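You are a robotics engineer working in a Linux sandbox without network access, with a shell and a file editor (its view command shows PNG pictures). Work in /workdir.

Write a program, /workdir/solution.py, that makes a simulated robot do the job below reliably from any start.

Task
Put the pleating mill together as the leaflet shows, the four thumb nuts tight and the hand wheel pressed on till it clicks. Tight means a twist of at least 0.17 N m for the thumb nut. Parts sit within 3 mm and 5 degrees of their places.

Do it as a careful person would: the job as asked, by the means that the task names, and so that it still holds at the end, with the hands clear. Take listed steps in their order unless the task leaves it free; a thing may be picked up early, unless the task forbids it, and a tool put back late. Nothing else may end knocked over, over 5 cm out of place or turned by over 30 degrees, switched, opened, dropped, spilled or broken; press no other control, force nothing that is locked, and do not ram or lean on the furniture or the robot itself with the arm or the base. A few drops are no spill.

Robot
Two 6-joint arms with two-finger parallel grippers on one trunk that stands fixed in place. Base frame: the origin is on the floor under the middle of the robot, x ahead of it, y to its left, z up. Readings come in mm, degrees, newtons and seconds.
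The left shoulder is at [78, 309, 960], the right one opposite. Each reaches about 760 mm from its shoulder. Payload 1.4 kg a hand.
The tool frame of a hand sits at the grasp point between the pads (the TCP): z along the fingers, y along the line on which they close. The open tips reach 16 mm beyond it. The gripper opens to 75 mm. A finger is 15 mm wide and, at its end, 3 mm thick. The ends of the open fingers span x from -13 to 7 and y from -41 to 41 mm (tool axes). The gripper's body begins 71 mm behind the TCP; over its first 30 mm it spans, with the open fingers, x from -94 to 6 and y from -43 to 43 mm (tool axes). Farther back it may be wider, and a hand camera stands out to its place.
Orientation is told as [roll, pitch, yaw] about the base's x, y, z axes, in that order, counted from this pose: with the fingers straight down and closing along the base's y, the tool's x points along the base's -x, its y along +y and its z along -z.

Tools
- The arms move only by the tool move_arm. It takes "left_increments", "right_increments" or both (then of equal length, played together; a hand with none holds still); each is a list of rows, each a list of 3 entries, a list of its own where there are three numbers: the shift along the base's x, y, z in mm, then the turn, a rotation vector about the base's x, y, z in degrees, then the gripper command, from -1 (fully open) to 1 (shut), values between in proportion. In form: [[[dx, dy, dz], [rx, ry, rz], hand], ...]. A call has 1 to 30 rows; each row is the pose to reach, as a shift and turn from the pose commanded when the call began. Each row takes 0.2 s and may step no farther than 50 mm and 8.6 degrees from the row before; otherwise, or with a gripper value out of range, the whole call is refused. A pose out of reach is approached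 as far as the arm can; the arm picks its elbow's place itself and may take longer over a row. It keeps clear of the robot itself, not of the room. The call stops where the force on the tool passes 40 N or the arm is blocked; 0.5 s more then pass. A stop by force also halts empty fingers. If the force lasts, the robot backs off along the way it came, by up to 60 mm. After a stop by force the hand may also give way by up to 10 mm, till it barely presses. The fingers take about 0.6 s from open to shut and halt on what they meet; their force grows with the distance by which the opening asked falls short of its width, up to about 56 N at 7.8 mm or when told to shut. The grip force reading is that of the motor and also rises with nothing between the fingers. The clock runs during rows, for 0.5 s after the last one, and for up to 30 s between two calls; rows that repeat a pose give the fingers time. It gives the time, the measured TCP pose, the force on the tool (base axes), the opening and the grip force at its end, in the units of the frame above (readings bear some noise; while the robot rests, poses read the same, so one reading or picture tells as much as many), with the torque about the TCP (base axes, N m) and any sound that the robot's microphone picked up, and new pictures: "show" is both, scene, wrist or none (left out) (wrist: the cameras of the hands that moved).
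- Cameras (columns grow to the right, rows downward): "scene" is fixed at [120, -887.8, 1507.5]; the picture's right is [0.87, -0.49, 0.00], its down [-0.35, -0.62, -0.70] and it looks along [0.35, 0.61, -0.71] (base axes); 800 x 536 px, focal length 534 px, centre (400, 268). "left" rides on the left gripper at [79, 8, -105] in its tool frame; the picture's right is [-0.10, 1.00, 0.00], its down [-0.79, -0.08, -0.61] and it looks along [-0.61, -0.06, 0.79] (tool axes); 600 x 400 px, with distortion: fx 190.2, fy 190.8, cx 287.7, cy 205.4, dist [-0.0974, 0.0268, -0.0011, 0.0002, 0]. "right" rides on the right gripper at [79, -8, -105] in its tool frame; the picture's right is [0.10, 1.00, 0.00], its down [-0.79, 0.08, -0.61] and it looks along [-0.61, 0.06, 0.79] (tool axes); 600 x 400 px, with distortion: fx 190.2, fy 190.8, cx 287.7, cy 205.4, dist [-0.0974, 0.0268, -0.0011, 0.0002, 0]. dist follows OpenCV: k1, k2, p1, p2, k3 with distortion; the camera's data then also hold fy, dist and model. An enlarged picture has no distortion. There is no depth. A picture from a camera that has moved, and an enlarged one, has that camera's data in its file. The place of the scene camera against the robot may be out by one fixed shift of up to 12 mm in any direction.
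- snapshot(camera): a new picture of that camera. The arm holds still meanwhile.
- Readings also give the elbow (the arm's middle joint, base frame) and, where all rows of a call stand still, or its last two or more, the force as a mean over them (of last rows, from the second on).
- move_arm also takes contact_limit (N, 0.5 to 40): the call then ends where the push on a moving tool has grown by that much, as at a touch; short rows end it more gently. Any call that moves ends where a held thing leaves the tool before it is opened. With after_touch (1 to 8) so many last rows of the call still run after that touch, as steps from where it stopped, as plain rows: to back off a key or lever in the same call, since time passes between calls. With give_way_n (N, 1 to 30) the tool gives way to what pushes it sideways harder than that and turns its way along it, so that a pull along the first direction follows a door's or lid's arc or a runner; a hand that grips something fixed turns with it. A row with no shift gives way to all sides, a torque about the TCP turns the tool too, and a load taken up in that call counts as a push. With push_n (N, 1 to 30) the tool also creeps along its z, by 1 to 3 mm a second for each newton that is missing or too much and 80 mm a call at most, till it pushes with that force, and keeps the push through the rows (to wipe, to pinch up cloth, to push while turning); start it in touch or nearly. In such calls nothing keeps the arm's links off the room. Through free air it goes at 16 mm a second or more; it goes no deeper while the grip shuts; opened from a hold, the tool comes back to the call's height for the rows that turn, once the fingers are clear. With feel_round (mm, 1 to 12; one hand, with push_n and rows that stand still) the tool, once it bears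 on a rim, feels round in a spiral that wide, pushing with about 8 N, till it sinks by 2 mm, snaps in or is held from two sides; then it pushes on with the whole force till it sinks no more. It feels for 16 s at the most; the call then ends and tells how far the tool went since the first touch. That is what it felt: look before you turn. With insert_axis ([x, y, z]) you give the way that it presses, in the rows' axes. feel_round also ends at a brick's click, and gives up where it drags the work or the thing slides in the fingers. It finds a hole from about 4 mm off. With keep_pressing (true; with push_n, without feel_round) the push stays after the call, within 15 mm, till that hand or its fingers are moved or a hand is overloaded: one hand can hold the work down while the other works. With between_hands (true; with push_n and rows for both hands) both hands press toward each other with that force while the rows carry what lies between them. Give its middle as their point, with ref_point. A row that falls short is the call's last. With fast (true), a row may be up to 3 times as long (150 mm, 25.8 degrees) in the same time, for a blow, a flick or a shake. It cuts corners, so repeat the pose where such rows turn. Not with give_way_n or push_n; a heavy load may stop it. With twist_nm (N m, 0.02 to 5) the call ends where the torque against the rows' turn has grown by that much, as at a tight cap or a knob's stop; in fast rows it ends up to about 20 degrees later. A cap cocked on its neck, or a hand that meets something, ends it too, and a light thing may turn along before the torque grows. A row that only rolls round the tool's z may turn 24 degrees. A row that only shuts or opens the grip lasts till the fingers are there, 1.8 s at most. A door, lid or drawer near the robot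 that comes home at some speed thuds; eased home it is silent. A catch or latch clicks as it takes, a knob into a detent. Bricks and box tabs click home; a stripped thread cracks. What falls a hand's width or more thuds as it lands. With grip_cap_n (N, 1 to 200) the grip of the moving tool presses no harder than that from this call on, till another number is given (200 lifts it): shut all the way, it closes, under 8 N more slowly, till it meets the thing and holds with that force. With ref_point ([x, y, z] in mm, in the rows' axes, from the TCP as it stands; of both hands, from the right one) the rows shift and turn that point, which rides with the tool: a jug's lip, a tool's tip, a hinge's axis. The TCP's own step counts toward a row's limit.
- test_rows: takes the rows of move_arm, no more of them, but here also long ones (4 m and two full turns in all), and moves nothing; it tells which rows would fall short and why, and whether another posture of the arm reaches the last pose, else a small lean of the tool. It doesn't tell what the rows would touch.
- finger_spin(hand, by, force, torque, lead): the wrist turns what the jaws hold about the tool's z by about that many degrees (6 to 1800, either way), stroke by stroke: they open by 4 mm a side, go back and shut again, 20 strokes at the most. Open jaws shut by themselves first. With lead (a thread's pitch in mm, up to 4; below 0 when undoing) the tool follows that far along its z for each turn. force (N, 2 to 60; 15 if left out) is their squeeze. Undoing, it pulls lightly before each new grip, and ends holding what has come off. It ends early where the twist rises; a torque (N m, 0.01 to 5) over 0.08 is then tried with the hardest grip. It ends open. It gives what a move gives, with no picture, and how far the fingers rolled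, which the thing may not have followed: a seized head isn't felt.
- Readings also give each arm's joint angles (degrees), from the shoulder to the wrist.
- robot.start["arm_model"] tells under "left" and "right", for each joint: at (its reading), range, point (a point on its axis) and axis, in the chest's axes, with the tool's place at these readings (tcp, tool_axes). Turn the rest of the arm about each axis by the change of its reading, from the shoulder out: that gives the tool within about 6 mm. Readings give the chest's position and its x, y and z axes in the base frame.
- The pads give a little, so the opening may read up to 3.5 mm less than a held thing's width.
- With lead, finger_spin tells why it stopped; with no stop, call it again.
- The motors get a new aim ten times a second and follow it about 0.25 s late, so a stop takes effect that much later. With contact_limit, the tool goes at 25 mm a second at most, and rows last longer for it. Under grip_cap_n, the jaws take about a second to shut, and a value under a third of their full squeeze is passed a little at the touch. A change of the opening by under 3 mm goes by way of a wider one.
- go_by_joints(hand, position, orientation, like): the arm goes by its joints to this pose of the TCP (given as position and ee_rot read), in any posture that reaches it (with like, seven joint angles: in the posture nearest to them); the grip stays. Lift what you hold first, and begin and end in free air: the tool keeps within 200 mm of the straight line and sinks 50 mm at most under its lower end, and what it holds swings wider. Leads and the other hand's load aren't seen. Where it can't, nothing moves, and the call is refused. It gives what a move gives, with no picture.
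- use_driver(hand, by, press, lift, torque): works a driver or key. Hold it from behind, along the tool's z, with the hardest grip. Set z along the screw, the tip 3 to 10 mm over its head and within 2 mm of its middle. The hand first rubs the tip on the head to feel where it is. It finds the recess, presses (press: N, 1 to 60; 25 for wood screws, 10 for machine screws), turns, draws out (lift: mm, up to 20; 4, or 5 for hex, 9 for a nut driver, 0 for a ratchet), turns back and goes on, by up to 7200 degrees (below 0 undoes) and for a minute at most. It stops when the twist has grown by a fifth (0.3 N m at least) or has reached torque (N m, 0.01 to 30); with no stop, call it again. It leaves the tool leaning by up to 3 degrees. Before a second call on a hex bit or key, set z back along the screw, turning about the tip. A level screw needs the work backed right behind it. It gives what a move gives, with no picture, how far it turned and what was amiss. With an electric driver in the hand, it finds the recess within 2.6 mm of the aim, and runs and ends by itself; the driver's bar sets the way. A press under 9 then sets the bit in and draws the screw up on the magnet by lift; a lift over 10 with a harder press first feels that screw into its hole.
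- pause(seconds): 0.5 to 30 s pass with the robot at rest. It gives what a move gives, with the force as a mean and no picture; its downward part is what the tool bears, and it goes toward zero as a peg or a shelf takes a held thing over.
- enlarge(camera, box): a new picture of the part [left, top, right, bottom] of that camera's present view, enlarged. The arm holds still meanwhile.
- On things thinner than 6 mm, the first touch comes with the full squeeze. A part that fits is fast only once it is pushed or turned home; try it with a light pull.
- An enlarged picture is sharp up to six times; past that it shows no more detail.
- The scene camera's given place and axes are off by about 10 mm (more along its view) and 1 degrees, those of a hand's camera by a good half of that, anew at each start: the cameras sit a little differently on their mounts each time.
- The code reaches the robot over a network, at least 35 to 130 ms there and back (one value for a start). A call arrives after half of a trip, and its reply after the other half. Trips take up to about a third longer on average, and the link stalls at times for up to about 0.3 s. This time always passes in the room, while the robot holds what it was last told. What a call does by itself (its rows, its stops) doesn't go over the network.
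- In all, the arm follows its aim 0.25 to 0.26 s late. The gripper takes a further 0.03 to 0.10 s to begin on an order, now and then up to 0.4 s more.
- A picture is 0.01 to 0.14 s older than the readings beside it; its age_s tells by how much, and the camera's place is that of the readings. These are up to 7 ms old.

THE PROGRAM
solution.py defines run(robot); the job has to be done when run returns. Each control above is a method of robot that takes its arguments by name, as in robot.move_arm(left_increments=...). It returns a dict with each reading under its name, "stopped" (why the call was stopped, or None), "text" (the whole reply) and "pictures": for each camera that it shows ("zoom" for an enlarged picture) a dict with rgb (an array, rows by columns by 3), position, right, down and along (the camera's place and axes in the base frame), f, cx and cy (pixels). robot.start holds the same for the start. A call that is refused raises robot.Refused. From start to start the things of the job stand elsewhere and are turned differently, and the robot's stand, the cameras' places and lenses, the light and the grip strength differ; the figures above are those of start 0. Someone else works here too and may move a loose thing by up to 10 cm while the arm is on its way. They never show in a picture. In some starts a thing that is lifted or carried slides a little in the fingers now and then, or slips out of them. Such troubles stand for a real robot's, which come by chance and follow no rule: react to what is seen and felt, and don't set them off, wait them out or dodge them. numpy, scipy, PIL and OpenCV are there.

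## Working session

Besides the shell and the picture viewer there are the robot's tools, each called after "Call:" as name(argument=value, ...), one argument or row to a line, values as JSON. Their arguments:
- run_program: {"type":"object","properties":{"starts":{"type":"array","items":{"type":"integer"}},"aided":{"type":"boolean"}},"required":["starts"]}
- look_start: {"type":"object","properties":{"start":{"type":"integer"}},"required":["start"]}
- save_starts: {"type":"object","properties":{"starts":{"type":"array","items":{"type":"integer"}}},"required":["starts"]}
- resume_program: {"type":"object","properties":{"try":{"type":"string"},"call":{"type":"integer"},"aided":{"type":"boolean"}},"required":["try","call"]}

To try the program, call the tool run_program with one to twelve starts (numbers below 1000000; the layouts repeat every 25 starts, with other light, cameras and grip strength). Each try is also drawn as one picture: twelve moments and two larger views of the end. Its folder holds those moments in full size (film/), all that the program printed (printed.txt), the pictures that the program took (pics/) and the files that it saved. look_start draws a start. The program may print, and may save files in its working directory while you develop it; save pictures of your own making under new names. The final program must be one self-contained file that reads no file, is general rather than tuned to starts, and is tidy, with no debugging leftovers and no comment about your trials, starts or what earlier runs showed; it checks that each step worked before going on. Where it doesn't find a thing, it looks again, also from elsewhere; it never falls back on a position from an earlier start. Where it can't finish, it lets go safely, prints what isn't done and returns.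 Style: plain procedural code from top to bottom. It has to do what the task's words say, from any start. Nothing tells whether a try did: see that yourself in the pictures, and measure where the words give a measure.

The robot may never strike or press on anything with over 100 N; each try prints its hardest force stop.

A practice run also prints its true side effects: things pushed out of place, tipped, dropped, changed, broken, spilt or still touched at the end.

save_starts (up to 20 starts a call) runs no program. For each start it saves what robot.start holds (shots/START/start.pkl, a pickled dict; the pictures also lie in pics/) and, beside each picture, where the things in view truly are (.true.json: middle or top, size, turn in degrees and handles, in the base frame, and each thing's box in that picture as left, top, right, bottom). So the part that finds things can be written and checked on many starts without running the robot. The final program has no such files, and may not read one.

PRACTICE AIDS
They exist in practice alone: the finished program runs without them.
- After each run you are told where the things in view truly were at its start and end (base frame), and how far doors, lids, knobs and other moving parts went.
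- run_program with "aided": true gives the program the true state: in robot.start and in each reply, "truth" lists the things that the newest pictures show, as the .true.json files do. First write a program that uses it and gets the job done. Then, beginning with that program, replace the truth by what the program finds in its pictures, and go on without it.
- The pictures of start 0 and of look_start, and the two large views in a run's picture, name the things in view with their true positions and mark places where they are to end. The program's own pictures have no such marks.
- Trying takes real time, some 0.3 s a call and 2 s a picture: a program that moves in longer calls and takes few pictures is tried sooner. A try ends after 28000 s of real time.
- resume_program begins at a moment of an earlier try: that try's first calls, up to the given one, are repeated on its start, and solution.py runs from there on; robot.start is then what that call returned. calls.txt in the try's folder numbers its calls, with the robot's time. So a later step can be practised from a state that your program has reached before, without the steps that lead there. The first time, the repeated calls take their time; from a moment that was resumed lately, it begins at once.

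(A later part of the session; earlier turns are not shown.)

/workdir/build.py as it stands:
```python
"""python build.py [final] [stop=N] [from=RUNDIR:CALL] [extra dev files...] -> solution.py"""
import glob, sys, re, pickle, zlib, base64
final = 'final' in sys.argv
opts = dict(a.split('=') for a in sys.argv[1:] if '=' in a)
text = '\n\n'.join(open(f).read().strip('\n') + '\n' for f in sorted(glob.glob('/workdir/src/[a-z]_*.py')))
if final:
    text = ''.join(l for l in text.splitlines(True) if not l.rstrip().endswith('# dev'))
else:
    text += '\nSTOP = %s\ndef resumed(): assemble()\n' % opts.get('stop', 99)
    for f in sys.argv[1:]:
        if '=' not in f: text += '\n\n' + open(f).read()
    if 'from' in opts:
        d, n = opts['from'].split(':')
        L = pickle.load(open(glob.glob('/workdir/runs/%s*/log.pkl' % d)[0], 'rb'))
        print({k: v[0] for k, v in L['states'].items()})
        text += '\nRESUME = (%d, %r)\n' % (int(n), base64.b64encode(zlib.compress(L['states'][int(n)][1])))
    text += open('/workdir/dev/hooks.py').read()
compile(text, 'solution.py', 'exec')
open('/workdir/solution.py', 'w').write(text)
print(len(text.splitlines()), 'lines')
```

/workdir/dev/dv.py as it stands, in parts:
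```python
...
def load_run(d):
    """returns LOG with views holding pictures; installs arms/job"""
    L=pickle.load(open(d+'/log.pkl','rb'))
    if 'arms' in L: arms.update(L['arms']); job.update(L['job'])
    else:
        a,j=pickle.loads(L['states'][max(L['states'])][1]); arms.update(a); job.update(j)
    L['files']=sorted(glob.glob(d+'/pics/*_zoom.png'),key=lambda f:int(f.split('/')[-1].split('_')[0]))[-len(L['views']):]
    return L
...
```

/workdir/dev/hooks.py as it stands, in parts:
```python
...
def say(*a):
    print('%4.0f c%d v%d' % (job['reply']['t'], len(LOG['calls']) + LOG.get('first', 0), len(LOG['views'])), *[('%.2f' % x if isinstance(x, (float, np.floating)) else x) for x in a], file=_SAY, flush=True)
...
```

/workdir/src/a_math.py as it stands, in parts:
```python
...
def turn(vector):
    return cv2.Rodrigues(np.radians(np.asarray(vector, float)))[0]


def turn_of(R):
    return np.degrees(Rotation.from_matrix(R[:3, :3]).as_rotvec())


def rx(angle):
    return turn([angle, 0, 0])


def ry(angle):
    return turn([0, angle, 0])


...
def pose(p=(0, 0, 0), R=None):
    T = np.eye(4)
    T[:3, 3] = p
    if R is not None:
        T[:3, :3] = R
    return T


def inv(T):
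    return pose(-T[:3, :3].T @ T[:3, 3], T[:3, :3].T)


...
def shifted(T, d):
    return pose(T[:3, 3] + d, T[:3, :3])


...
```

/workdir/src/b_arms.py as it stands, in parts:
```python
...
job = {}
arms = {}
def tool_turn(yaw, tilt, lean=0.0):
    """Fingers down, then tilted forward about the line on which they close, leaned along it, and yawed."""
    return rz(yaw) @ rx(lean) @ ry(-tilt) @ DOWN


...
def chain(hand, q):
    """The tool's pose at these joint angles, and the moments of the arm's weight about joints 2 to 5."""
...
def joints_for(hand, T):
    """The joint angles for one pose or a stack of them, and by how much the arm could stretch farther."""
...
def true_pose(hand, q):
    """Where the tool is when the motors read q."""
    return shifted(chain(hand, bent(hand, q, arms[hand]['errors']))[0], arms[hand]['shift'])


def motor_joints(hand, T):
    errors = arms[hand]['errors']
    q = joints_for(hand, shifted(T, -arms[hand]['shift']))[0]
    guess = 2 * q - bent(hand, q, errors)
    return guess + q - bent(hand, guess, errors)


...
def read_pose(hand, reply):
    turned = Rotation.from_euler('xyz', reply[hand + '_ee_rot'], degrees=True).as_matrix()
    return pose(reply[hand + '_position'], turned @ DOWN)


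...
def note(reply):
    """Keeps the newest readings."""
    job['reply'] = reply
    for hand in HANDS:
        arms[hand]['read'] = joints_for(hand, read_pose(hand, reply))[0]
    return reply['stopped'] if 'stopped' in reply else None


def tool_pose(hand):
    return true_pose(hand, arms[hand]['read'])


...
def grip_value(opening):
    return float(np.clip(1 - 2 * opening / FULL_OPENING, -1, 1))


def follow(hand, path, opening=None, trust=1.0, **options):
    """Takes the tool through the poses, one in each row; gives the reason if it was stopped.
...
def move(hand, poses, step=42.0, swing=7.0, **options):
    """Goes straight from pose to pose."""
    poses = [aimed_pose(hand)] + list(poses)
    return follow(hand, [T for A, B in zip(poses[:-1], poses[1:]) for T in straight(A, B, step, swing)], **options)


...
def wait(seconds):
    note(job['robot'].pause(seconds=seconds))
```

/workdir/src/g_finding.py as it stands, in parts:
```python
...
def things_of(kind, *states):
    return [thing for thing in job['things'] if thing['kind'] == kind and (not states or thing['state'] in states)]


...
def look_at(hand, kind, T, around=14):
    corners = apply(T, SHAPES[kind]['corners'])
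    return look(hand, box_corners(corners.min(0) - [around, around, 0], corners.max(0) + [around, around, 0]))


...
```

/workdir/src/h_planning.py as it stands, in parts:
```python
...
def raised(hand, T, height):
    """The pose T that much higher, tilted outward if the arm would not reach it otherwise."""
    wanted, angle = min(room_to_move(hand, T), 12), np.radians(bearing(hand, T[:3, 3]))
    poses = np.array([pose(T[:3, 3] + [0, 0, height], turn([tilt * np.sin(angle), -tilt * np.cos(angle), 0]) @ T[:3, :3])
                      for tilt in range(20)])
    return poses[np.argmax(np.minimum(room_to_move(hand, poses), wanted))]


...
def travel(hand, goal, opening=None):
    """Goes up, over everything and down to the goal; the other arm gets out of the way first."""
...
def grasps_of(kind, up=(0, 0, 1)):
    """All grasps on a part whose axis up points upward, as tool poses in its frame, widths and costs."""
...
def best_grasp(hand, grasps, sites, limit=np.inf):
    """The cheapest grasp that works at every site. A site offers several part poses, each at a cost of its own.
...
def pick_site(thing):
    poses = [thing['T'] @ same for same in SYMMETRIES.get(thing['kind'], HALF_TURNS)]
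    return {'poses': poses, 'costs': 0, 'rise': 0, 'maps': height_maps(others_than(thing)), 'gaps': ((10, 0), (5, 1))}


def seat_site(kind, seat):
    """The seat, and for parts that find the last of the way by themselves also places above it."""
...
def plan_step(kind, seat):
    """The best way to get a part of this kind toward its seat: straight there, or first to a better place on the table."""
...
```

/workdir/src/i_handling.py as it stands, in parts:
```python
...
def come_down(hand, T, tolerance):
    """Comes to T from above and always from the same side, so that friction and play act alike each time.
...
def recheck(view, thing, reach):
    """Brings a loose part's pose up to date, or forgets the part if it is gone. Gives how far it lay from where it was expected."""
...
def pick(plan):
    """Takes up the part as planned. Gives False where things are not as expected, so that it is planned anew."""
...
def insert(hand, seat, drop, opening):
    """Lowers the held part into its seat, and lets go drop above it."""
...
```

```bash
cd /workdir && cat > dev/t_stiff.py <<'E'
import sys; sys.path.insert(0,'dev')
from dv import *
def jac(hand,q):
    T=chain(hand,q)[0]; J=[]
    for k in range(6):
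        d=np.zeros(6); d[k]=0.01; U=chain(hand,q+d)[0]
        J.append(np.r_[(U[:3,3]-T[:3,3])/1000, np.radians(turn_of(U[:3,:3]@T[:3,:3].T))]/np.radians(0.01))
    return np.array(J).T
def track(L,hand,first=0):
    C=None; out=[]
    for n,(name,a,r,t) in enumerate(L['calls']):
        if hand+'_position' not in r: continue
        P=read_pose(hand,r); q=joints_for(hand,P)[0]
        if n<first: continue
        if C is None: C=P
        elif hand+'_increments' in a:
            row=a[hand+'_increments'][-1]; C=pose(C[:3,3]+row[0],turn(row[1])@C[:3,:3])
        tau=jac(hand,q).T@np.r_[r[hand+'_force'],r[hand+'_wrist_torque']]
        out.append((n+L.get('first',0)+1,q,joints_for(hand,C)[0]-q,tau,r[hand+'_force']))
    return out
if __name__=='__main__':
    L=load_run(glob.glob('runs/018*')[0]); o=track(L,'right',1)
    E=np.array([x[2] for x in o]); Tau=np.array([x[3] for x in o])
    for k in range(6):
        p=np.polyfit(np.radians(E[:,k]),Tau[:,k],1); print(k+1,p,np.std(Tau[:,k]-np.polyval(p,np.radians(E[:,k]))),np.std(Tau[:,k]))
    L=load_run(glob.glob('runs/019*')[0]); o=track(L,'right',1)
    for x in o:
        if 150<x[0]<=208: print(x[0],x[2],x[3],x[4])
E
python dev/t_stiff.py
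```

```text
1 [-39.15   0.02] 0.28478330816227826 0.3023107580254083
2 [-29.09   0.12] 0.5372023911856556 0.5617768507638431
3 [9.09 0.28] 1.0427340143298807 1.0442355970697288
4 [-16.51   0.16] 0.7308033889827606 0.7352000823609428
5 [6.01 0.02] 0.10391430659146973 0.10579325229111401
6 [-6.41 -0.03] 0.053818512655409545 0.05852974271938864
151 [-0.28 -0.44  0.65 -0.23 -0.13 -0.03] [ 0.06 -0.16  0.06  0.16 -0.04  0.06] [-0.6, 0.3, 0.6]
152 [-0.   -0.29  0.7  -0.21  0.08  0.24] [-0.26 -0.6  -0.58 -0.3   0.1  -0.03] [1.2, -0.7, 0.8]
153 [ 0.   -0.24  0.67 -0.41  0.1  -0.08] [-0.29 -0.68 -0.67 -0.38  0.11 -0.01] [1.3, -0.7, 0.8]
154 [ 0.08 -0.18  0.38 -0.23  0.23  0.02] [ 0.56 -0.21  0.07  0.2  -0.18  0.  ] [-0.7, 1.2, 0.8]
155 [ 0.1  -0.1   0.26  0.1   0.3   0.01] [-0.09 -0.06  0.11  0.19  0.05 -0.02] [-0.5, -0.2, 0.5]
156 [ 0.13 -2.12 -0.3   0.43  0.16  0.02] [ 0.5   0.4  -2.18 -2.66 -0.17 -0.43] [10.9, -0.8, -5.3]
158 [ 0.23 -0.75 -0.91 -0.74  0.83  0.17] [-0.32  1.18  1.96  1.16  0.1   0.19] [-3.9, -1.7, -1.1]
161 [-0.07 -0.75 -0.5  -1.31  0.4  -0.12] [ 0.18  0.74  0.75  0.32 -0.12  0.11] [-1.1, 0.2, -1.4]
163 [ 0.09  0.44 -0.03 -2.59  0.77 -0.03] [ 0.39 -1.46 -0.3   0.25 -0.22  0.06] [-2.6, 0.0, 4.2]
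165 [-0.23 -0.83 -0.23 -1.31  0.12 -0.44] [ 0.31  0.28  0.43  0.18 -0.22  0.02] [-1.2, 0.2, -0.5]
167 [-0.32 -0.66 -0.52 -0.73  0.28 -0.33] [ 0.4  -0.66 -0.67 -0.33 -0.22 -0.05] [0.5, 0.9, 1.1]
168 [-0.03 -0.76 -0.67 -0.93  0.54 -0.26] [ 0.31  0.24  0.27  0.13 -0.05  0.08] [-0.7, 0.7, -0.4]
169 [-0.02 -0.64 -1.16 -0.57  0.43 -0.31] [-0.22  1.15  1.    0.42  0.01  0.09] [-0.7, -0.6, -2.2]
170 [-0.16 -0.69 -0.83 -0.84  0.25 -0.37] [-0.28  0.34  0.45  0.23  0.08  0.02] [-0.6, -0.8, -0.5]
172 [ 0.01 -0.87 -0.64 -1.26  0.49 -0.03] [-0.53  1.06  1.39  0.73  0.2   0.11] [-2.1, -1.7, -1.4]
173 [ 0.05 -0.62 -0.93 -0.91  0.51 -0.03] [ 0.04  0.83  0.42  0.09 -0.04  0.05] [0.3, 0.3, -2.0]
175 [ 0.1  -0.67 -1.18  0.12  0.56  0.03] [ 0.14  0.34  0.35  0.12 -0.04  0.05] [-0.7, 0.2, -0.7]
176 [ 0.36 -0.65 -0.4   0.31  0.7   0.31] [ 0.94  1.21  0.45 -0.06 -0.49  0.07] [0.6, 2.3, -3.2]
178 [-0.13  0.47 -1.46  1.39 -0.21  0.17] [-0.34  1.84  3.26  2.77  0.04 -0.55] [-11.4, 0.4, -1.2]
179 [-0.06  1.   -1.85  1.57 -0.14  0.29] [ 0.51 -1.27 -2.68 -2.23 -0.19  0.38] [9.7, -0.3, -0.2]
180 [-0.07  0.79 -1.72  1.41 -0.09  0.18] [ 0.69 -0.49 -0.44 -0.23 -0.21  0.03] [0.9, 1.1, 0.7]
182 [-0.19  0.2  -0.63  0.62 -0.35 -0.17] [ 0.37  0.67  0.59  0.3  -0.11 -0.05] [-0.9, 0.8, -0.9]
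184 [-0.14 -0.24 -0.25  0.85 -0.37  0.22] [ 0.24 -0.95 -2.54 -2.09 -0.08  0.38] [9.6, -0.6, -1.7]
185 [-0.09 -0.25 -0.29  0.54 -0.13  0.08] [-0.01  0.02 -0.08 -0.09  0.03 -0.01] [0.4, -0.1, -0.2]
186 [ 0.02 -2.21 -0.72 -0.31 -0.11  0.17] [ 0.39  1.16 -1.62 -2.24 -0.17  0.46] [10.6, -0.4, -6.2]
188 [ 0.1  -0.58 -2.32  1.61 -0.23  0.02] [-0.69 -0.35 -2.69 -2.98  0.23 -0.46] [12.3, 1.1, -1.2]
189 [ 0.11 -0.64 -1.37  0.89 -0.32  0.18] [-0.36  0.59 -0.26 -0.6   0.17 -0.11] [2.7, -0.1, -2.0]
190 [ 0.13 -0.74 -1.25  0.76 -0.3   0.22] [-0.12  1.12  0.55 -0.08  0.14 -0.03] [0.3, -0.2, -2.6]
193 [-0.27 -0.75 -1.    0.33 -0.58 -0.19] [ 0.53  1.37  1.13  0.4  -0.09  0.09] [-1.6, 0.8, -2.6]
195 [ 0.01 -0.97 -0.99  0.48 -0.49  0.17] [-0.06  0.29 -1.7  -1.79  0.16 -0.36] [7.3, 1.7, -3.2]
196 [-0.09 -1.01 -0.41 -0.03 -0.63  0.01] [-0.27  0.5  -0.71 -0.92  0.15 -0.16] [4.1, 0.5, -2.4]
197 [-0.1  -1.02 -0.73  0.04 -0.79 -0.12] [0.09 1.64 2.11 1.19 0.07 0.25] [-4.6, -0.9, -2.1]
198 [-0.23 -0.95 -0.72  0.04 -0.87 -0.14] [ 0.24  1.16  0.45 -0.16 -0.02 -0.  ] [0.7, 0.8, -2.9]
200 [-0.15 -0.47 -0.96  0.07 -0.81 -0.06] [0.17 0.75 0.83 0.42 0.04 0.09] [-1.6, 0.0, -1.1]
201 [-0.18 -0.6  -0.71  0.05 -0.83 -0.12] [-0.11  0.66  0.52  0.16  0.18 -0.04] [-0.5, -0.5, -1.3]
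203 [-0.06 -0.63 -0.06  0.17 -0.03  0.09] [ 0.44  0.06  0.17  0.14 -0.15  0.04] [-0.7, 0.8, 0.1]
204 [-0.08 -0.7  -0.64  0.66  0.04  0.16] [ 0.28  0.16 -0.06 -0.16 -0.08 -0.  ] [0.4, 0.8, -0.6]
206 [ 0.17  0.23 -0.39  0.37  0.39  0.39] [-0.03  0.99  1.61  1.36 -0.02 -0.01] [-4.2, -3.6, -0.2]
207 [ 0.17  0.37 -0.63  0.57  0.39  0.38] [-0.23  0.47  0.72  0.58  0.05 -0.01] [-1.6, -1.9, -0.2]
```

```bash
cd /workdir && cat > dev/x_load.py <<'E'
def resumed():
    hand='right'; R=job['robot']
    kind='brass roller'
    thing=things_of(kind)[0]
    plan=best_grasp(hand,grasps_of(kind),[pick_site(thing),seat_site(kind,pose((0,0,49.1)))]); plan['thing']=thing
    relative = inv(thing['T']) @ plan['tools'][0]
    travel(hand, raised(hand, plan['tools'][0], 50), plan['openings'][0]); wait(1)
    recheck(look_at(hand,kind,thing['T'],40),thing,12)
    T=thing['T']@relative
    come_down(hand,shifted(T,[0,0,25]),1); recheck(look_at(hand,kind,thing['T']),thing,4); T=thing['T']@relative
    move(hand,[T],6); wait(1)
    def rel(d,g,n=1):
        note(R.move_arm(right_increments=[[list(np.array(d)*(k+1)/n),[0,0,0],g] for k in range(n)],show='none')); show('move %s'%(d,))
    q0=arms[hand]['read'].copy(); P0=tool_pose(hand)
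    def show(s): say(s,(tool_pose(hand)-P0)[:3,3],arms[hand]['read']-q0,job['reply']['right_force'],job['reply']['right_wrist_torque'])
    def idle(n):
        for k in range(n): wait(0.5); show('   wait')
    g=grip_value(plan['openings'][0])
    rel([0,0,30],g,3); idle(3); rel([0,0,-30],g,3); idle(3)
    rel([0,0,0],grip_value(14),3); idle(1)
    for k in range(6): rel([0,0,5],grip_value(14)); idle(2)
    idle(3)
    rel([0,0,30],grip_value(14),3); idle(4)
    rel([0,0,-30],grip_value(14),3); idle(3)
    for k in range(6): rel([0,0,-5],grip_value(14)); idle(1)
    for k in range(4): rel([0,0,-5],grip_value(14)); idle(2)
    idle(3)
    rel([0,0,20],grip_value(14),2); idle(2)
    rel([0,0,0],g,3); idle(3)
E
python build.py from=015:144 dev/x_load.py
```

```text
{75: 'cheek', 108: 'cheek', 144: 'steel roller'}
1812 lines
```

Call:
resume_program(
  try="015_start27",
  call=144,
)

```text
start 27: the program ran to its end; ended at 312 s after 81 calls; force stops 0; side effects: none; picture: runs/020_start27/film.png
truly, at the start (base frame, mm): steel roller middle [556.0, -385.0, 743.0], turned 9.0 degrees; brass roller middle [612.0, -373.0, 745.0], turned 4.0 degrees; slotted cheek middle [357.0, -249.0, 749.0], turned -86.0 degrees; pressure bar middle [346.0, -162.0, 726.0], turned 47.0 degrees; side guide middle [626.0, -6.0, 728.0], turned 20.0 degrees; slotted cheek middle [393.0, -62.0, 749.0], turned 60.0 degrees; pressure bar middle [703.0, -88.0, 726.0], turned 16.0 degrees; side guide middle [477.0, 208.0, 728.0], turned -123.0 degrees; feed block middle [479.0, 35.0, 738.0], turned -139.0 degrees; catch tray middle [602.0, -589.0, 731.0], turned 78.0 degrees; top plate middle [410.0, -562.0, 732.0], turned -28.0 degrees; die spring middle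 [455.0, -36.0, 730.0], turned 98.0 degrees; die spring middle [527.0, 102.0, 730.0], turned 115.0 degrees; die spring middle [382.0, 5.0, 730.0], turned 175.0 degrees; die spring middle [340.0, 88.0, 730.0], turned -164.0 degrees; hand wheel middle [493.0, -382.0, 747.0], turned 115.0 degrees
truly, at the end (base frame, mm): steel roller middle [554.0, -385.0, 743.0], turned 10.0 degrees; brass roller middle [610.0, -374.0, 745.0], turned 4.0 degrees; slotted cheek middle [505.0, -138.0, 761.0], turned -90.0 degrees; pressure bar middle [346.0, -162.0, 726.0], turned 47.0 degrees; side guide middle [626.0, -6.0, 728.0], turned 20.0 degrees; slotted cheek middle [504.0, -223.0, 761.0], turned 90.0 degrees; pressure bar middle [703.0, -88.0, 726.0], turned 16.0 degrees; side guide middle [477.0, 208.0, 728.0], turned -123.0 degrees; feed block middle [479.0, 35.0, 738.0], turned -139.0 degrees; catch tray middle [602.0, -589.0, 731.0], turned 78.0 degrees; top plate middle [410.0, -562.0, 732.0], turned -28.0 degrees; die spring middle [455.0, -36.0, 730.0], turned 98.0 degrees; die spring middle [527.0, 102.0, 730.0], turned 115.0 degrees; die spring middle [382.0, 5.0, 730.0], turned 175.0 degrees; die spring middle [340.0, 88.0, 730.0], turned -164.0 degrees; hand wheel middle [491.0, -382.0, 747.0], turned -176.0 degrees
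wall 149 cpu 4 views 2
```

```bash
cd /workdir && cat runs/020*/say.txt | cut -d' ' -f5-
```

```text
recheck brass roller [-2.24 -0.96  0.02  0.01  0.    0.6 ] 0.55 [0.55 1.   1.  ]
  down [ 0.34  0.83 -1.48] 0.90
recheck brass roller [-0.35 -0.22  0.73 -0.01 -0.   -0.19] 0.49 [0.49 1.   1.  ]
move [0, 0, 30] [-2.38  1.25 20.5 ] [ 0.13 -1.75 -1.61  4.08  0.08 -0.21] [-4.6, 0.1, -1.2] [0.04, -0.05, -0.04]
   wait [-2.4  -0.84 20.77] [-0.03 -1.76 -1.66  4.1   0.29 -0.22] [-0.2, 0.3, -1.1] [0.0, -0.01, -0.04]
   wait [-2.3  -0.84 20.87] [-0.03 -1.74 -1.72  4.14  0.29 -0.22] [0.1, -0.4, -1.3] [0.0, -0.03, 0.01]
   wait [-2.3  -0.84 20.97] [-0.03 -1.74 -1.73  4.16  0.29 -0.22] [-0.7, -0.2, -1.1] [0.01, 0.0, 0.05]
move [0, 0, -30] [ 0.4   0.18 -2.83] [ 0.11  0.42 -0.18 -0.25  0.25 -0.25] [-4.9, 0.8, 1.7] [0.03, 0.02, 0.03]
   wait [ 0.09 -0.3  -2.34] [ 0.05  0.2   0.16 -0.46  0.24 -0.23] [-1.2, 0.4, 0.8] [0.01, 0.0, 0.01]
   wait [ 0.09 -0.3  -2.44] [ 0.05  0.21  0.17 -0.48  0.24 -0.23] [-1.3, 0.4, 0.8] [0.01, -0.02, 0.0]
   wait [ 0.09 -0.3  -2.44] [ 0.05  0.21  0.17 -0.48  0.24 -0.23] [0.4, -0.1, 1.7] [0.0, 0.02, -0.01]
move [0, 0, 0] [-0.1  -0.29 -2.81] [ 0.02  0.42 -0.19 -0.12  0.16 -0.29] [-2.3, -0.4, -0.2] [0.1, 0.01, 0.04]
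   wait [-0.1  -0.2  -2.81] [ 0.03  0.41 -0.19 -0.12  0.16 -0.28] [-2.7, 1.1, -0.4] [0.05, -0.03, -0.02]
move [0, 0, 5] [-0.31 -0.79 -2.3 ] [-0.02  0.43 -0.36  0.14  0.2  -0.21] [-1.1, 0.7, -0.7] [0.04, -0.06, -0.01]
   wait [-0.31 -0.79 -2.5 ] [-0.02  0.45 -0.35  0.12  0.2  -0.21] [-2.4, 0.6, -0.5] [0.01, -0.05, -0.04]
   wait [-0.31 -0.79 -2.5 ] [-0.02  0.45 -0.35  0.12  0.2  -0.21] [-3.0, 0.3, -1.4] [0.05, -0.09, 0.0]
move [0, 0, 5] [-0.11 -0.79 -1.82] [-0.03  0.23 -0.04 -0.18  0.15 -0.26] [7.2, -0.3, -2.4] [0.06, 0.03, 0.05]
   wait [-0.31 -0.69 -2.21] [-0.02  0.21  0.09 -0.29  0.15 -0.26] [1.4, -0.4, -2.5] [0.0, -0.07, -0.02]
   wait [-0.31 -0.69 -2.21] [-0.02  0.21  0.09 -0.29  0.15 -0.26] [0.7, -0.2, -1.9] [-0.02, -0.07, 0.0]
move [0, 0, 5] [-0.42 -1.18 -1.31] [-0.07  0.11  0.08 -0.17  0.16 -0.21] [2.0, -0.6, -5.2] [-0.04, -0.09, 0.0]
   wait [-1.5  -0.76 -1.67] [-0.05  0.26 -0.22  0.38  0.14 -0.18] [-1.1, 0.4, -3.5] [0.0, -0.07, 0.0]
   wait [-1.5  -0.66 -1.67] [-0.04  0.26 -0.21  0.38  0.14 -0.17] [-1.2, 0.4, -2.8] [0.03, -0.05, 0.01]
move [0, 0, 5] [-2.69 -0.73 -0.13] [-0.05  0.08 -0.3   0.92  0.18 -0.22] [3.5, -0.1, -3.7] [0.04, -0.07, 0.04]
   wait [-2.79 -0.73 -0.43] [-0.05  0.19 -0.46  1.07  0.21 -0.19] [2.5, 0.3, -4.4] [0.0, -0.11, 0.01]
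   wait [-2.79 -0.73 -0.43] [-0.05  0.19 -0.46  1.07  0.21 -0.19] [1.9, -0.1, -3.6] [0.0, -0.05, 0.03]
move [0, 0, 5] [-5.67 -0.46  4.16] [-0.06 -0.32 -0.68  2.48  0.22 -0.23] [2.5, -0.8, -3.8] [0.03, -0.07, 0.02]
   wait [-5.77 -0.45  3.96] [-0.06 -0.33 -0.62  2.42  0.22 -0.23] [1.5, 0.7, -3.8] [0.03, -0.07, 0.01]
   wait [-5.87 -0.45  4.06] [-0.06 -0.37 -0.57  2.41  0.22 -0.24] [1.7, -0.6, -3.5] [0.03, -0.08, 0.02]
move [0, 0, 5] [-11.82   0.39   6.65] [-0.07 -0.65 -0.88  4.48  0.19 -0.27] [-0.7, 0.5, -4.1] [0.05, -0.03, -0.02]
   wait [-11.92   0.1    6.65] [-0.1  -0.67 -0.83  4.46  0.18 -0.31] [1.7, -0.2, -4.2] [0.04, -0.1, -0.01]
   wait [-11.92   0.1    6.65] [-0.1  -0.67 -0.83  4.46  0.18 -0.31] [1.2, -0.3, -4.5] [0.04, -0.05, -0.02]
   wait [-11.92   0.1    6.65] [-0.1  -0.67 -0.83  4.46  0.18 -0.31] [1.1, 0.0, -4.5] [0.02, -0.05, -0.03]
   wait [-11.92   0.     6.75] [-0.12 -0.68 -0.84  4.47  0.18 -0.32] [1.0, 0.2, -3.0] [0.06, -0.01, 0.0]
   wait [-11.82  -0.     6.75] [-0.11 -0.65 -0.9   4.5   0.18 -0.32] [0.5, 0.5, -4.5] [0.03, -0.03, -0.02]
move [0, 0, 30] [-12.12   0.01  35.12] [-0.13 -2.59 -3.87  9.78  0.13 -0.43] [-4.9, 1.0, -4.2] [0.03, -0.06, -0.04]
   wait [-12.02   0.    35.32] [-0.12 -2.57 -3.95  9.87  0.16 -0.33] [0.9, -0.1, -5.0] [0.07, -0.04, 0.01]
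   wait [-12.02   0.    35.42] [-0.12 -2.57 -3.96  9.88  0.16 -0.33] [-0.3, 0.1, -4.4] [0.07, -0.04, -0.04]
   wait [-11.92   0.    35.51] [-0.12 -2.55 -4.03  9.93  0.16 -0.32] [0.1, 0.1, -3.3] [0.0, -0.03, -0.02]
   wait [-11.92   0.    35.51] [-0.13 -2.67 -3.78  9.7   0.13 -0.35] [0.3, -0.1, -3.9] [0.05, -0.03, -0.02]
move [0, 0, -30] [-11.83   0.1   12.23] [-0.08 -1.39 -0.71  4.84  0.24 -0.35] [-10.4, 1.3, -1.2] [0.06, -0.03, -0.03]
   wait [-11.93   0.1   12.05] [-0.12 -1.38 -0.69  4.82  0.13 -0.36] [-2.4, 0.6, -2.0] [0.08, 0.03, -0.02]
   wait [-11.93   0.1   12.05] [-0.12 -1.38 -0.69  4.82  0.13 -0.36] [-2.8, -0.2, -2.8] [0.06, -0.01, 0.01]
   wait [-11.93   0.1   12.05] [-0.12 -1.38 -0.69  4.82  0.13 -0.36] [-1.4, 0.1, -3.1] [0.03, 0.03, -0.02]
move [0, 0, -5] [-11.24  -0.21   8.41] [-0.12 -1.08 -0.38  4.01  0.2  -0.33] [4.0, -0.3, -2.2] [0.07, 0.04, 0.01]
   wait [-11.34  -0.11   8.21] [-0.12 -1.1  -0.3   3.93  0.18 -0.42] [0.2, -0.2, -2.0] [0.04, 0.0, -0.06]
move [0, 0, -5] [-10.93   0.28   4.8 ] [-0.07 -0.79 -0.08  3.31  0.17 -0.4 ] [-9.4, 0.2, -0.9] [-0.03, -0.04, -0.02]
   wait [-10.74   0.17   5.2 ] [-0.08 -0.76 -0.22  3.42  0.17 -0.41] [-2.4, 0.5, -2.0] [0.04, 0.05, -0.03]
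move [0, 0, -5] [-7.36  0.78  4.79] [ 0.04 -0.79  0.08  2.25  0.2  -0.41] [10.0, -1.4, -2.4] [0.0, 0.08, 0.02]
   wait [-7.67 -0.3   4.39] [-0.07 -0.8   0.2   2.16  0.22 -0.33] [1.9, -0.6, -1.7] [0.01, 0.07, 0.01]
move [0, 0, -5] [-4.01 -1.58  0.87] [-0.18 -0.46  0.56  0.48  0.13 -0.36] [9.4, -1.1, -3.6] [0.0, 0.09, -0.03]
   wait [-4.2  -0.88  0.28] [-0.11 -0.48  0.74  0.31  0.12 -0.39] [0.2, -0.8, -2.0] [0.02, 0.05, -0.02]
move [0, 0, -5] [-3.51 -1.88 -2.24] [-0.21 -0.11  0.63 -0.05  0.1  -0.41] [10.5, -0.7, -1.6] [-0.01, 0.09, -0.1]
   wait [-3.61 -1.39 -2.74] [-0.16 -0.1   0.73 -0.15  0.11 -0.36] [3.0, 0.0, -0.3] [0.02, 0.04, 0.0]
move [0, 0, -5] [-3.71 -1.39 -3.24] [-0.16 -0.07  0.81 -0.25  0.11 -0.36] [-3.1, 0.3, 1.9] [0.01, 0.01, -0.02]
   wait [-3.7  -1.29 -3.04] [-0.15 -0.1   0.81 -0.22  0.11 -0.35] [-3.0, 1.5, 1.5] [-0.02, 0.0, -0.01]
move [0, 0, -5] [-3.5  -0.5  -3.24] [-0.06 -0.04  0.75 -0.22  0.11 -0.37] [1.8, 0.0, 2.3] [0.01, 0.06, 0.02]
   wait [-3.4  -1.1  -3.34] [-0.12  0.01  0.67 -0.19  0.12 -0.32] [-1.8, 0.2, 2.3] [0.0, 0.12, -0.02]
   wait [-3.4  -1.1  -3.34] [-0.12  0.01  0.67 -0.19  0.12 -0.32] [-1.4, 0.7, 2.2] [0.01, 0.06, -0.02]
move [0, 0, -5] [-3.31 -1.59 -3.84] [-0.18  0.1   0.61 -0.23  0.11 -0.38] [-4.3, 0.0, 3.5] [0.0, 0.07, -0.06]
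   wait [-3.21 -1.5  -3.64] [-0.16  0.11  0.55 -0.17  0.11 -0.37] [-3.6, 0.5, 3.8] [0.0, 0.11, -0.1]
   wait [-3.11 -1.6  -3.64] [-0.17  0.14  0.49 -0.14  0.11 -0.38] [-4.3, 0.8, 2.7] [0.01, 0.1, -0.09]
move [0, 0, -5] [-2.2  -0.54 -4.05] [-0.05  0.4   0.07  0.02  0.11 -0.35] [-6.7, 0.7, 4.9] [-0.11, -0.04, -0.09]
   wait [-2.2  -0.83 -3.95] [-0.07  0.4   0.04  0.06  0.13 -0.28] [-5.7, 0.9, 6.0] [-0.07, 0.06, -0.1]
   wait [-2.1  -0.84 -3.85] [-0.07  0.41 -0.02  0.1   0.13 -0.27] [-6.2, 0.6, 5.1] [-0.04, 0.1, -0.03]
move [0, 0, -5] [-2.61 -1.41 -4.46] [-0.15  0.25  0.48 -0.34  0.09 -0.37] [-1.6, 0.8, 7.9] [-0.01, 0.15, -0.11]
   wait [-2.   -0.74 -4.56] [-0.07  0.41  0.19 -0.19  0.11 -0.29] [-3.3, -0.2, 6.6] [0.0, 0.13, -0.11]
   wait [-1.9  -0.74 -4.56] [-0.07  0.43  0.13 -0.17  0.11 -0.29] [-3.5, -0.3, 7.0] [0.03, 0.15, -0.1]
   wait [-1.8  -0.74 -4.47] [-0.07  0.35  0.3  -0.35  0.09 -0.31] [-4.1, 0.5, 6.9] [-0.01, 0.14, -0.12]
   wait [-1.7  -0.74 -4.47] [-0.07  0.38  0.24 -0.32  0.09 -0.31] [-3.1, 0.4, 6.9] [0.0, 0.14, -0.13]
   wait [-1.6  -0.75 -4.47] [-0.07  0.41  0.19 -0.29  0.09 -0.31] [-3.5, 0.5, 6.5] [0.0, 0.16, -0.08]
move [0, 0, 20] [-1.41 -1.05 -2.4 ] [-0.08  0.04  0.46 -0.4   0.16 -0.29] [6.5, -0.7, 0.8] [0.03, 0.07, 0.0]
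   wait [-1.51 -1.05 -2.7 ] [-0.08  0.04  0.53 -0.47  0.16 -0.29] [5.2, -0.2, 1.5] [0.02, 0.09, 0.0]
   wait [-1.51 -1.05 -2.7 ] [-0.08  0.04  0.53 -0.47  0.16 -0.29] [4.9, -0.6, 0.4] [0.05, 0.07, -0.03]
move [0, 0, 0] [-1.41 -1.05 -2.69] [-0.11  0.09  0.44 -0.41  0.06 -0.29] [4.9, -1.4, -0.3] [-0.01, 0.05, -0.02]
   wait [-1.41 -1.05 -2.79] [-0.11  0.1   0.44 -0.42  0.06 -0.29] [5.1, -0.2, -0.3] [0.0, 0.04, 0.01]
   wait [-1.51 -1.05 -2.78] [-0.11  0.07  0.5  -0.45  0.06 -0.29] [4.3, 0.1, 0.9] [0.0, 0.03, -0.03]
   wait [-1.61 -1.04 -2.88] [-0.11  0.05  0.55 -0.49  0.06 -0.29] [3.6, -0.4, 0.5] [-0.04, 0.06, -0.01]
```

```bash
cd /workdir && cat > dev/t_stiff2.py <<'E'
import sys; sys.path.insert(0,'dev')
from t_stiff import *
L=load_run(glob.glob('runs/020*')[0]); o=track(L,'right',8)
o=[x for x in o if L['calls'][x[0]-145][0]=='pause']
E=np.array([x[2] for x in o]); Tau=np.array([x[3] for x in o])
for k in range(6):
    p=np.polyfit(np.radians(E[:,k]),Tau[:,k],1); print(k+1,p,np.std(Tau[:,k]-np.polyval(p,np.radians(E[:,k]))),np.std(Tau[:,k]),np.std(E[:,k]))
    p=np.polyfit(Tau[:,k],np.radians(E[:,k]),1); print('    inverse',1/p[0])
for x in o[::3]: print(x[0],x[2],x[3],x[4])
E
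python dev/t_stiff2.py
```

```text
1 [-2.1   0.03] 0.2114744690919446 0.21148337782512422 0.052895679952766665
    inverse -24957.34518227243
2 [-64.71   0.74] 0.4897623905674894 1.5475245178647876 1.299845140395246
    inverse -71.90945388174299
3 [-24.49   0.08] 0.8707491364190341 0.8884119687397459 0.4123875546965802
    inverse -622.1038705207453
4 [-15.6    0.03] 0.48654912876458206 0.580226196709521 1.1609091963024205
    inverse -52.561278598505844
5 [-3.49 -0.01] 0.06656276399613606 0.06665291602883677 0.0568527959840854
    inverse -1291.9439675229057
6 [-2.03  0.01] 0.09159741075237474 0.09162264600994947 0.06062436232501205
    inverse -3689.6972356431584
153 [0. 0. 0. 0. 0. 0.] [ 0.11  0.61  0.39  0.11 -0.03  0.02] [-0.2, 0.3, -1.1]
157 [-0.08  0.87 -0.22  0.14  0.04  0.01] [ 0.16 -0.17  0.17  0.25 -0.07 -0.05] [-1.2, 0.4, 0.8]
161 [-0.06  0.65  0.13 -0.2   0.12  0.06] [ 0.44  0.76  1.    0.67 -0.18 -0.08] [-2.7, 1.1, -0.4]
166 [-0.   -0.15 -0.56  1.39  0.14  0.04] [-0.16  0.96  0.2  -0.27  0.06  0.07] [1.4, -0.4, -2.5]
170 [ 0.01 -0.67 -0.51  1.44  0.14 -0.05] [ 0.16  1.68  1.18  0.41 -0.06 -0.07] [-1.2, 0.4, -2.8]
175 [ 0.03 -1.   -0.7   0.9   0.06  0.02] [ 0.47  1.65  0.59 -0.21 -0.15  0.05] [1.5, 0.7, -3.8]
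179 [ 0.08 -1.08 -0.83 -0.36  0.1   0.09] [-0.12  2.05  0.85 -0.14  0.03  0.05] [1.2, -0.3, -4.5]
182 [ 0.08 -1.11 -0.76 -0.4   0.1   0.1 ] [ 0.27  2.22  1.12  0.07 -0.08  0.02] [0.5, 0.5, -4.5]
186 [ 0.09 -1.4  -0.41 -0.85  0.13  0.11] [0.04 1.67 0.9  0.09 0.01 0.01] [0.1, 0.1, -3.3]
190 [ 0.09 -0.37 -0.97 -0.72  0.15  0.14] [-0.25  1.97  1.67  0.79  0.05 -0.14] [-2.8, -0.2, -2.8]
195 [ 0.05 -0.12 -0.78 -0.85  0.12  0.19] [ 0.11  1.57  1.41  0.74 -0.05 -0.09] [-2.4, 0.5, -2.0]
201 [ 0.13  0.65 -0.98  0.53  0.18  0.14] [ 0.17 -0.41 -0.84 -0.65 -0.07  0.12] [3.0, 0.0, -0.3]
206 [ 0.09  1.58 -0.56 -0.82  0.17  0.11] [ 0.28 -0.8  -0.1   0.29 -0.11 -0.03] [-1.4, 0.7, 2.2]
211 [ 0.04  2.29  0.29 -2.4   0.15  0.06] [ 0.08 -1.94  0.17  1.1  -0.   -0.12] [-5.7, 0.9, 6.0]
215 [ 0.04  2.82  0.27 -2.81  0.17  0.07] [-0.46 -2.84 -0.78  0.58  0.07 -0.02] [-3.5, -0.3, 7.0]
218 [ 0.04  2.85  0.21 -2.69  0.2   0.09] [ 0.   -2.55 -0.6   0.64 -0.04 -0.05] [-3.5, 0.5, 6.5]
223 [ 0.08  0.97 -0.5   0.1   0.23  0.07] [ 0.18 -0.84 -1.52 -1.16 -0.05  0.19] [5.1, -0.2, -0.3]
```

```bash
cd /workdir
cat > dev/x_k.py <<'E'
def resumed():
    hand='right'; R=job['robot']
    import re
    travel(hand,pose([450,-150,900],tool_turn(0,20))); wait(0.5)
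    P=read_pose(hand,job['reply'])
    for y,z,yaw,tilt in [(-50,760,0,30),(-50,860,0,30),(-50,760,0,0),(-50,860,0,0),(-150,760,0,30),(-200,760,0,30),(-250,760,0,30),(50,760,0,30),(-50,760,40,30),(-50,760,90,0),(-50,760,-90,0),(-120,760,-40,30),(-50,960,0,0),(-300,760,0,30),(-400,760,0,30),(-500,760,0,30)]:
        rows=[]
        for x in [400]+list(range(350,200,-10)):
            T=pose([x,y,z],tool_turn(yaw,tilt)); rows.append([(T[:3,3]-P[:3,3]).tolist(),turn_of(T[:3,:3]@P[:3,:3].T).tolist(),-1])
        r=R.test_rows(right_increments=rows); say(y,z,yaw,tilt,r['text'][:260].replace('\n',' | '))
    goals=[pose([450,-200,900],tool_turn(0,45)),pose([450,-200,900],tool_turn(0,0)),pose([450,-200,900],tool_turn(20,5,40)),pose([450,-200,900],tool_turn(20,5,-40)),pose([500,-200,900],rx(40)@tool_turn(-70,0)),pose([500,-200,900],ry(-40)@tool_turn(-70,0))]
    def tour():
        for G in goals:
            travel(hand,G); q=motor_joints(hand,G)
            for s in (1,-1,1,-1):
                follow(hand,[true_pose(hand,q+s*1.5*a) for a in (1,1,1,.8,.6,.4,.2,0)],trust=0); wait(0.5); say('AT',q)
    tour()
    plan=plan_step('steel roller',pose((0,0,23.7))); pick(plan); say('GRIP',arms[hand]['held']['grip'][:3,3])
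    tour()
E
python build.py from=015:144 dev/x_k.py
```

```text
{75: 'cheek', 108: 'cheek', 144: 'steel roller'}
1802 lines
```

Call:
resume_program(
  try="015_start27",
  call=144,
)

```text
start 27: the program ran to its end; ended at 455 s after 137 calls; force stops 0; side effects: mil lower is still touched; picture: runs/021_start27/film.png
truly, at the start (base frame, mm): steel roller middle [556.0, -385.0, 743.0], turned 9.0 degrees; brass roller middle [612.0, -373.0, 745.0], turned 4.0 degrees; slotted cheek middle [357.0, -249.0, 749.0], turned -86.0 degrees; pressure bar middle [346.0, -162.0, 726.0], turned 47.0 degrees; side guide middle [626.0, -6.0, 728.0], turned 20.0 degrees; slotted cheek middle [393.0, -62.0, 749.0], turned 60.0 degrees; pressure bar middle [703.0, -88.0, 726.0], turned 16.0 degrees; side guide middle [477.0, 208.0, 728.0], turned -123.0 degrees; feed block middle [479.0, 35.0, 738.0], turned -139.0 degrees; catch tray middle [602.0, -589.0, 731.0], turned 78.0 degrees; top plate middle [410.0, -562.0, 732.0], turned -28.0 degrees; die spring middle [455.0, -36.0, 730.0], turned 98.0 degrees; die spring middle [527.0, 102.0, 730.0], turned 115.0 degrees; die spring middle [382.0, 5.0, 730.0], turned 175.0 degrees; die spring middle [340.0, 88.0, 730.0], turned -164.0 degrees; hand wheel middle [493.0, -382.0, 747.0], turned 115.0 degrees
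truly, at the end (base frame, mm): steel roller middle [501.0, -202.0, 892.0], turned 13.0 degrees; brass roller middle [612.0, -373.0, 745.0], turned 4.0 degrees; slotted cheek middle [505.0, -138.0, 761.0], turned -90.0 degrees; pressure bar middle [346.0, -162.0, 726.0], turned 47.0 degrees; side guide middle [626.0, -6.0, 728.0], turned 20.0 degrees; slotted cheek middle [504.0, -223.0, 761.0], turned 90.0 degrees; pressure bar middle [703.0, -88.0, 726.0], turned 16.0 degrees; side guide middle [477.0, 208.0, 728.0], turned -123.0 degrees; feed block middle [479.0, 35.0, 738.0], turned -139.0 degrees; catch tray middle [602.0, -589.0, 731.0], turned 78.0 degrees; top plate middle [410.0, -562.0, 732.0], turned -28.0 degrees; die spring middle [455.0, -36.0, 730.0], turned 98.0 degrees; die spring middle [527.0, 102.0, 730.0], turned 115.0 degrees; die spring middle [382.0, 5.0, 730.0], turned 175.0 degrees; die spring middle [340.0, 88.0, 730.0], turned -164.0 degrees; hand wheel middle [492.0, -382.0, 747.0], turned 5.0 degrees
wall 293 cpu 14 views 3
```

```bash
cd /workdir && cat runs/021*/say.txt | grep -v " AT " | cut -c1-330; cat > dev/t_stiff3.py <<'E'
import sys; sys.path.insert(0,'dev')
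from t_stiff import *
L=load_run(glob.glob('runs/021*')[0])
for c in L['calls']:
    if c[0]=='test_rows': c[2].pop('right_position',None)
o=track(L,'right',1)
at=[int(l.split()[1][1:]) for l in open(glob.glob('runs/021*/say.txt')[0]) if ' AT ' in l]
o=[x for x in o if x[0] in at]; print(len(o))
E=np.array([x[2] for x in o]).reshape(2,-1,4,6); F=np.array([x[4] for x in o]).reshape(2,-1,4,3); Q=np.array([x[1] for x in o]).reshape(2,-1,4,6)
for g in range(E.shape[1]):
    q=Q[1,g].mean(0); J=jac('right',q); T=true_pose('right',q); r=T[:3,:3]@arms['right']['held']['grip'][:3,3]/1000
    tau=J.T@np.r_[0,0,-1,np.cross(r,[0,0,-1])]
    d=(E[1,g].mean(0)-E[0,g].mean(0)); print('dE',d,'tau/N',tau*100,'K/N',-tau/np.radians(d),'dF',F[1,g].mean(0)-F[0,g].mean(0),'band',(E[0,g,0::2].mean(0)-E[0,g,1::2].mean(0))/2)
E
python dev/t_stiff3.py
```

```text
 222 c147 v0 -50 760 0 30 right hand would fall short: row 6, 7, 8, 9, 10, 11, 12, 13, 14, 15, 16 (row 6: the arm would meet the robot's body; short by 5.0 mm and 0.0 degrees; no clear posture reaches the last pose from here; it does with the tool turned by [0.0, 30.0, 0.0] degrees abo
 222 c148 v0 -50 860 0 30 every row is in reach
 222 c149 v0 -50 760 0 0 every row is in reach
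 222 c150 v0 -50 860 0 0 every row is in reach
 222 c151 v0 -150 760 0 30 right hand would fall short: row 6, 7, 8, 9, 10, 11, 12, 13, 14, 15, 16 (row 6: the arm would meet the robot's body; short by 5.0 mm and 0.0 degrees; no clear posture reaches the last pose from here; it does with the tool turned by [0.0, 30.0, 0.0] degrees abo
 222 c152 v0 -200 760 0 30 right hand would fall short: row 6, 7, 8, 9, 10, 11, 12, 13, 14, 15, 16 (row 6: the arm would meet the robot's body; short by 5.0 mm and 0.0 degrees; no clear posture reaches the last pose from here; it does with the tool turned by [0.0, 30.0, 0.0] degrees abo
 222 c153 v0 -250 760 0 30 right hand would fall short: row 6, 7, 8, 9, 10, 11, 12, 13, 14, 15, 16 (row 6: the arm would meet the robot's body; short by 5.0 mm and 0.0 degrees; no clear posture reaches the last pose from here; it does with the tool turned by [0.0, 30.0, 0.0] degrees abo
 222 c154 v0 50 760 0 30 right hand would fall short: row 6, 7, 8, 9, 10, 11, 12, 13, 14, 15, 16 (row 6: the arm would meet the robot's body; short by 5.0 mm and 0.0 degrees; no clear posture reaches the last pose from here; it does with the tool turned by [0.0, 30.0, 0.0] degrees abo
 222 c155 v0 -50 760 40 30 right hand would fall short: row 10, 11, 12, 13, 14, 15, 16 (row 10: the arm would meet the robot's body; short by 11.0 mm and 0.0 degrees; no clear posture reaches the last pose from here; it does with the tool turned by [-19.0, 23.0, 0.0] degrees about the b
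 222 c156 v0 -50 760 90 0 every row is in reach
 222 c157 v0 -50 760 -90 0 right hand would fall short: row 1, 2, 3, 4, 5, 6, 7, 8, 9, 10, 11, 12, 13, 14, 15, 16 (row 1: joint 6 at its end (1 is at the shoulder); short by 6.0 mm and 3.0 degrees; no clear posture reaches the last pose from here)
 222 c158 v0 -120 760 -40 30 right hand would fall short: row 9, 10, 11, 12, 13, 14, 15, 16 (row 9: the arm would meet the robot's body; short by 12.0 mm and 0.0 degrees; no clear posture reaches the last pose from here; it does with the tool turned by [19.0, 23.0, 0.0] degrees about the 
 222 c159 v0 -50 960 0 0 every row is in reach
 222 c160 v0 -300 760 0 30 right hand would fall short: row 6, 7, 8, 9, 10, 11, 12, 13, 14, 15, 16 (row 6: the arm would meet the robot's body; short by 5.0 mm and 0.0 degrees; no clear posture reaches the last pose from here; it does with the tool turned by [0.0, 30.0, 0.0] degrees abo
 222 c161 v0 -400 760 0 30 right hand would fall short: row 6, 7, 8, 9, 10, 11, 12, 13, 14, 15, 16 (row 6: the arm would meet the robot's body; short by 4.0 mm and 0.0 degrees; no clear posture reaches the last pose from here; it does with the tool turned by [0.0, 30.0, 0.0] degrees abo
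 222 c162 v0 -500 760 0 30 every row is in reach
 337 c219 v1 recheck steel roller [-0.54 -4.51 -0.13 -0.01  0.    0.24] 0.50 [0.51 0.8  0.97]
 337 c219 v1 recheck brass roller [-2.26 -4.13  0.02 -0.01  0.    0.39] 0.49 [0.49 0.83 1.  ]
 337 c219 v1 recheck hand wheel [-1.49 -4.83 -0.38  0.03 -0.   -2.97] 0.52 [0.52 0.99 1.  ]
 341 c220 v1   down [-1.43 -0.51 -1.15] 1.52
 341 c221 v2 recheck steel roller [ 0.28 -0.8   0.33  0.   -0.   -0.23] 0.47 [0.48 0.85 0.97]
 343 c222 v2   down [1.26 0.99 1.13] 1.60
 346 c223 v2   down [ 0.15 -0.37  0.37] 0.40
 347 c224 v2 at grasp [-0.33  0.82 -0.28 -0.16  0.12  0.01] [-10.5, 1.0, 1.5]
 348 c225 v2 shut 24.50 52.30
 350 c227 v3 held [ 0.23  0.02 -1.52 -0.02 -1.   -0.14] 0.45
 350 c227 v3 GRIP [-7.   -0.04 10.41]
48
dE [-0.11 -0.65 -1.08 -2.15  0.34 -0.11] tau/N [-0.   38.92 36.91 14.76 -2.84  0.17] K/N [-0.   34.33 19.61  3.94  4.79  0.9 ] dF [ 0.45 -0.05 -2.9 ] band [-0.13 -0.18 -0.23 -0.09 -0.15 -0.24]
dE [-0.08 -0.55 -0.65  0.81 -0.04 -0.12] tau/N [-0.   38.99 22.31 -2.81  0.15  0.09] K/N [-0.   40.89 19.72  1.99  2.23  0.46] dF [-0.6  -0.75 -3.02] band [-0.19 -0.27  0.01 -0.01 -0.18 -0.2 ]
dE [ 0.07 -0.84 -0.43  1.09 -1.54  0.44] tau/N [ 0.   37.4  18.36 -6.54  9.44 -2.24] K/N [-0.   25.66 24.34  3.42  3.51  2.95] dF [-0.12  0.05 -3.15] band [-0.14 -0.29 -0.02 -0.1  -0.2   0.05]
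dE [-0.14 -0.87 -0.57  0.68  1.71 -0.62] tau/N [ -0.    37.27  20.82  -3.63 -11.59   2.5 ] K/N [-0.   24.67 20.99  3.05  3.88  2.33] dF [ 0.65 -0.23 -3.1 ] band [-0.14 -0.32 -0.15 -0.09 -0.25 -0.12]
dE [-0.05 -0.7  -0.96  0.76 -2.41 -0.07] tau/N [ 0.   40.41 21.51 -2.69 13.37 -0.95] K/N [ 0.   33.06 12.82  2.04  3.17 -8.14] dF [-0.6 -0.2 -3.9] band [-0.14 -0.21 -0.18  0.02 -0.31 -0.03]
dE [ 0.07 -0.76 -0.83 -2.48 -0.15  0.38] tau/N [ 0.   43.34 37.99 15.97  0.73 -2.25] K/N [-0.   32.82 26.24  3.68  2.77  3.36] dF [ 0.53  0.35 -2.6 ] band [-0.25 -0.27 -0.04 -0.23 -0.36 -0.22]
```

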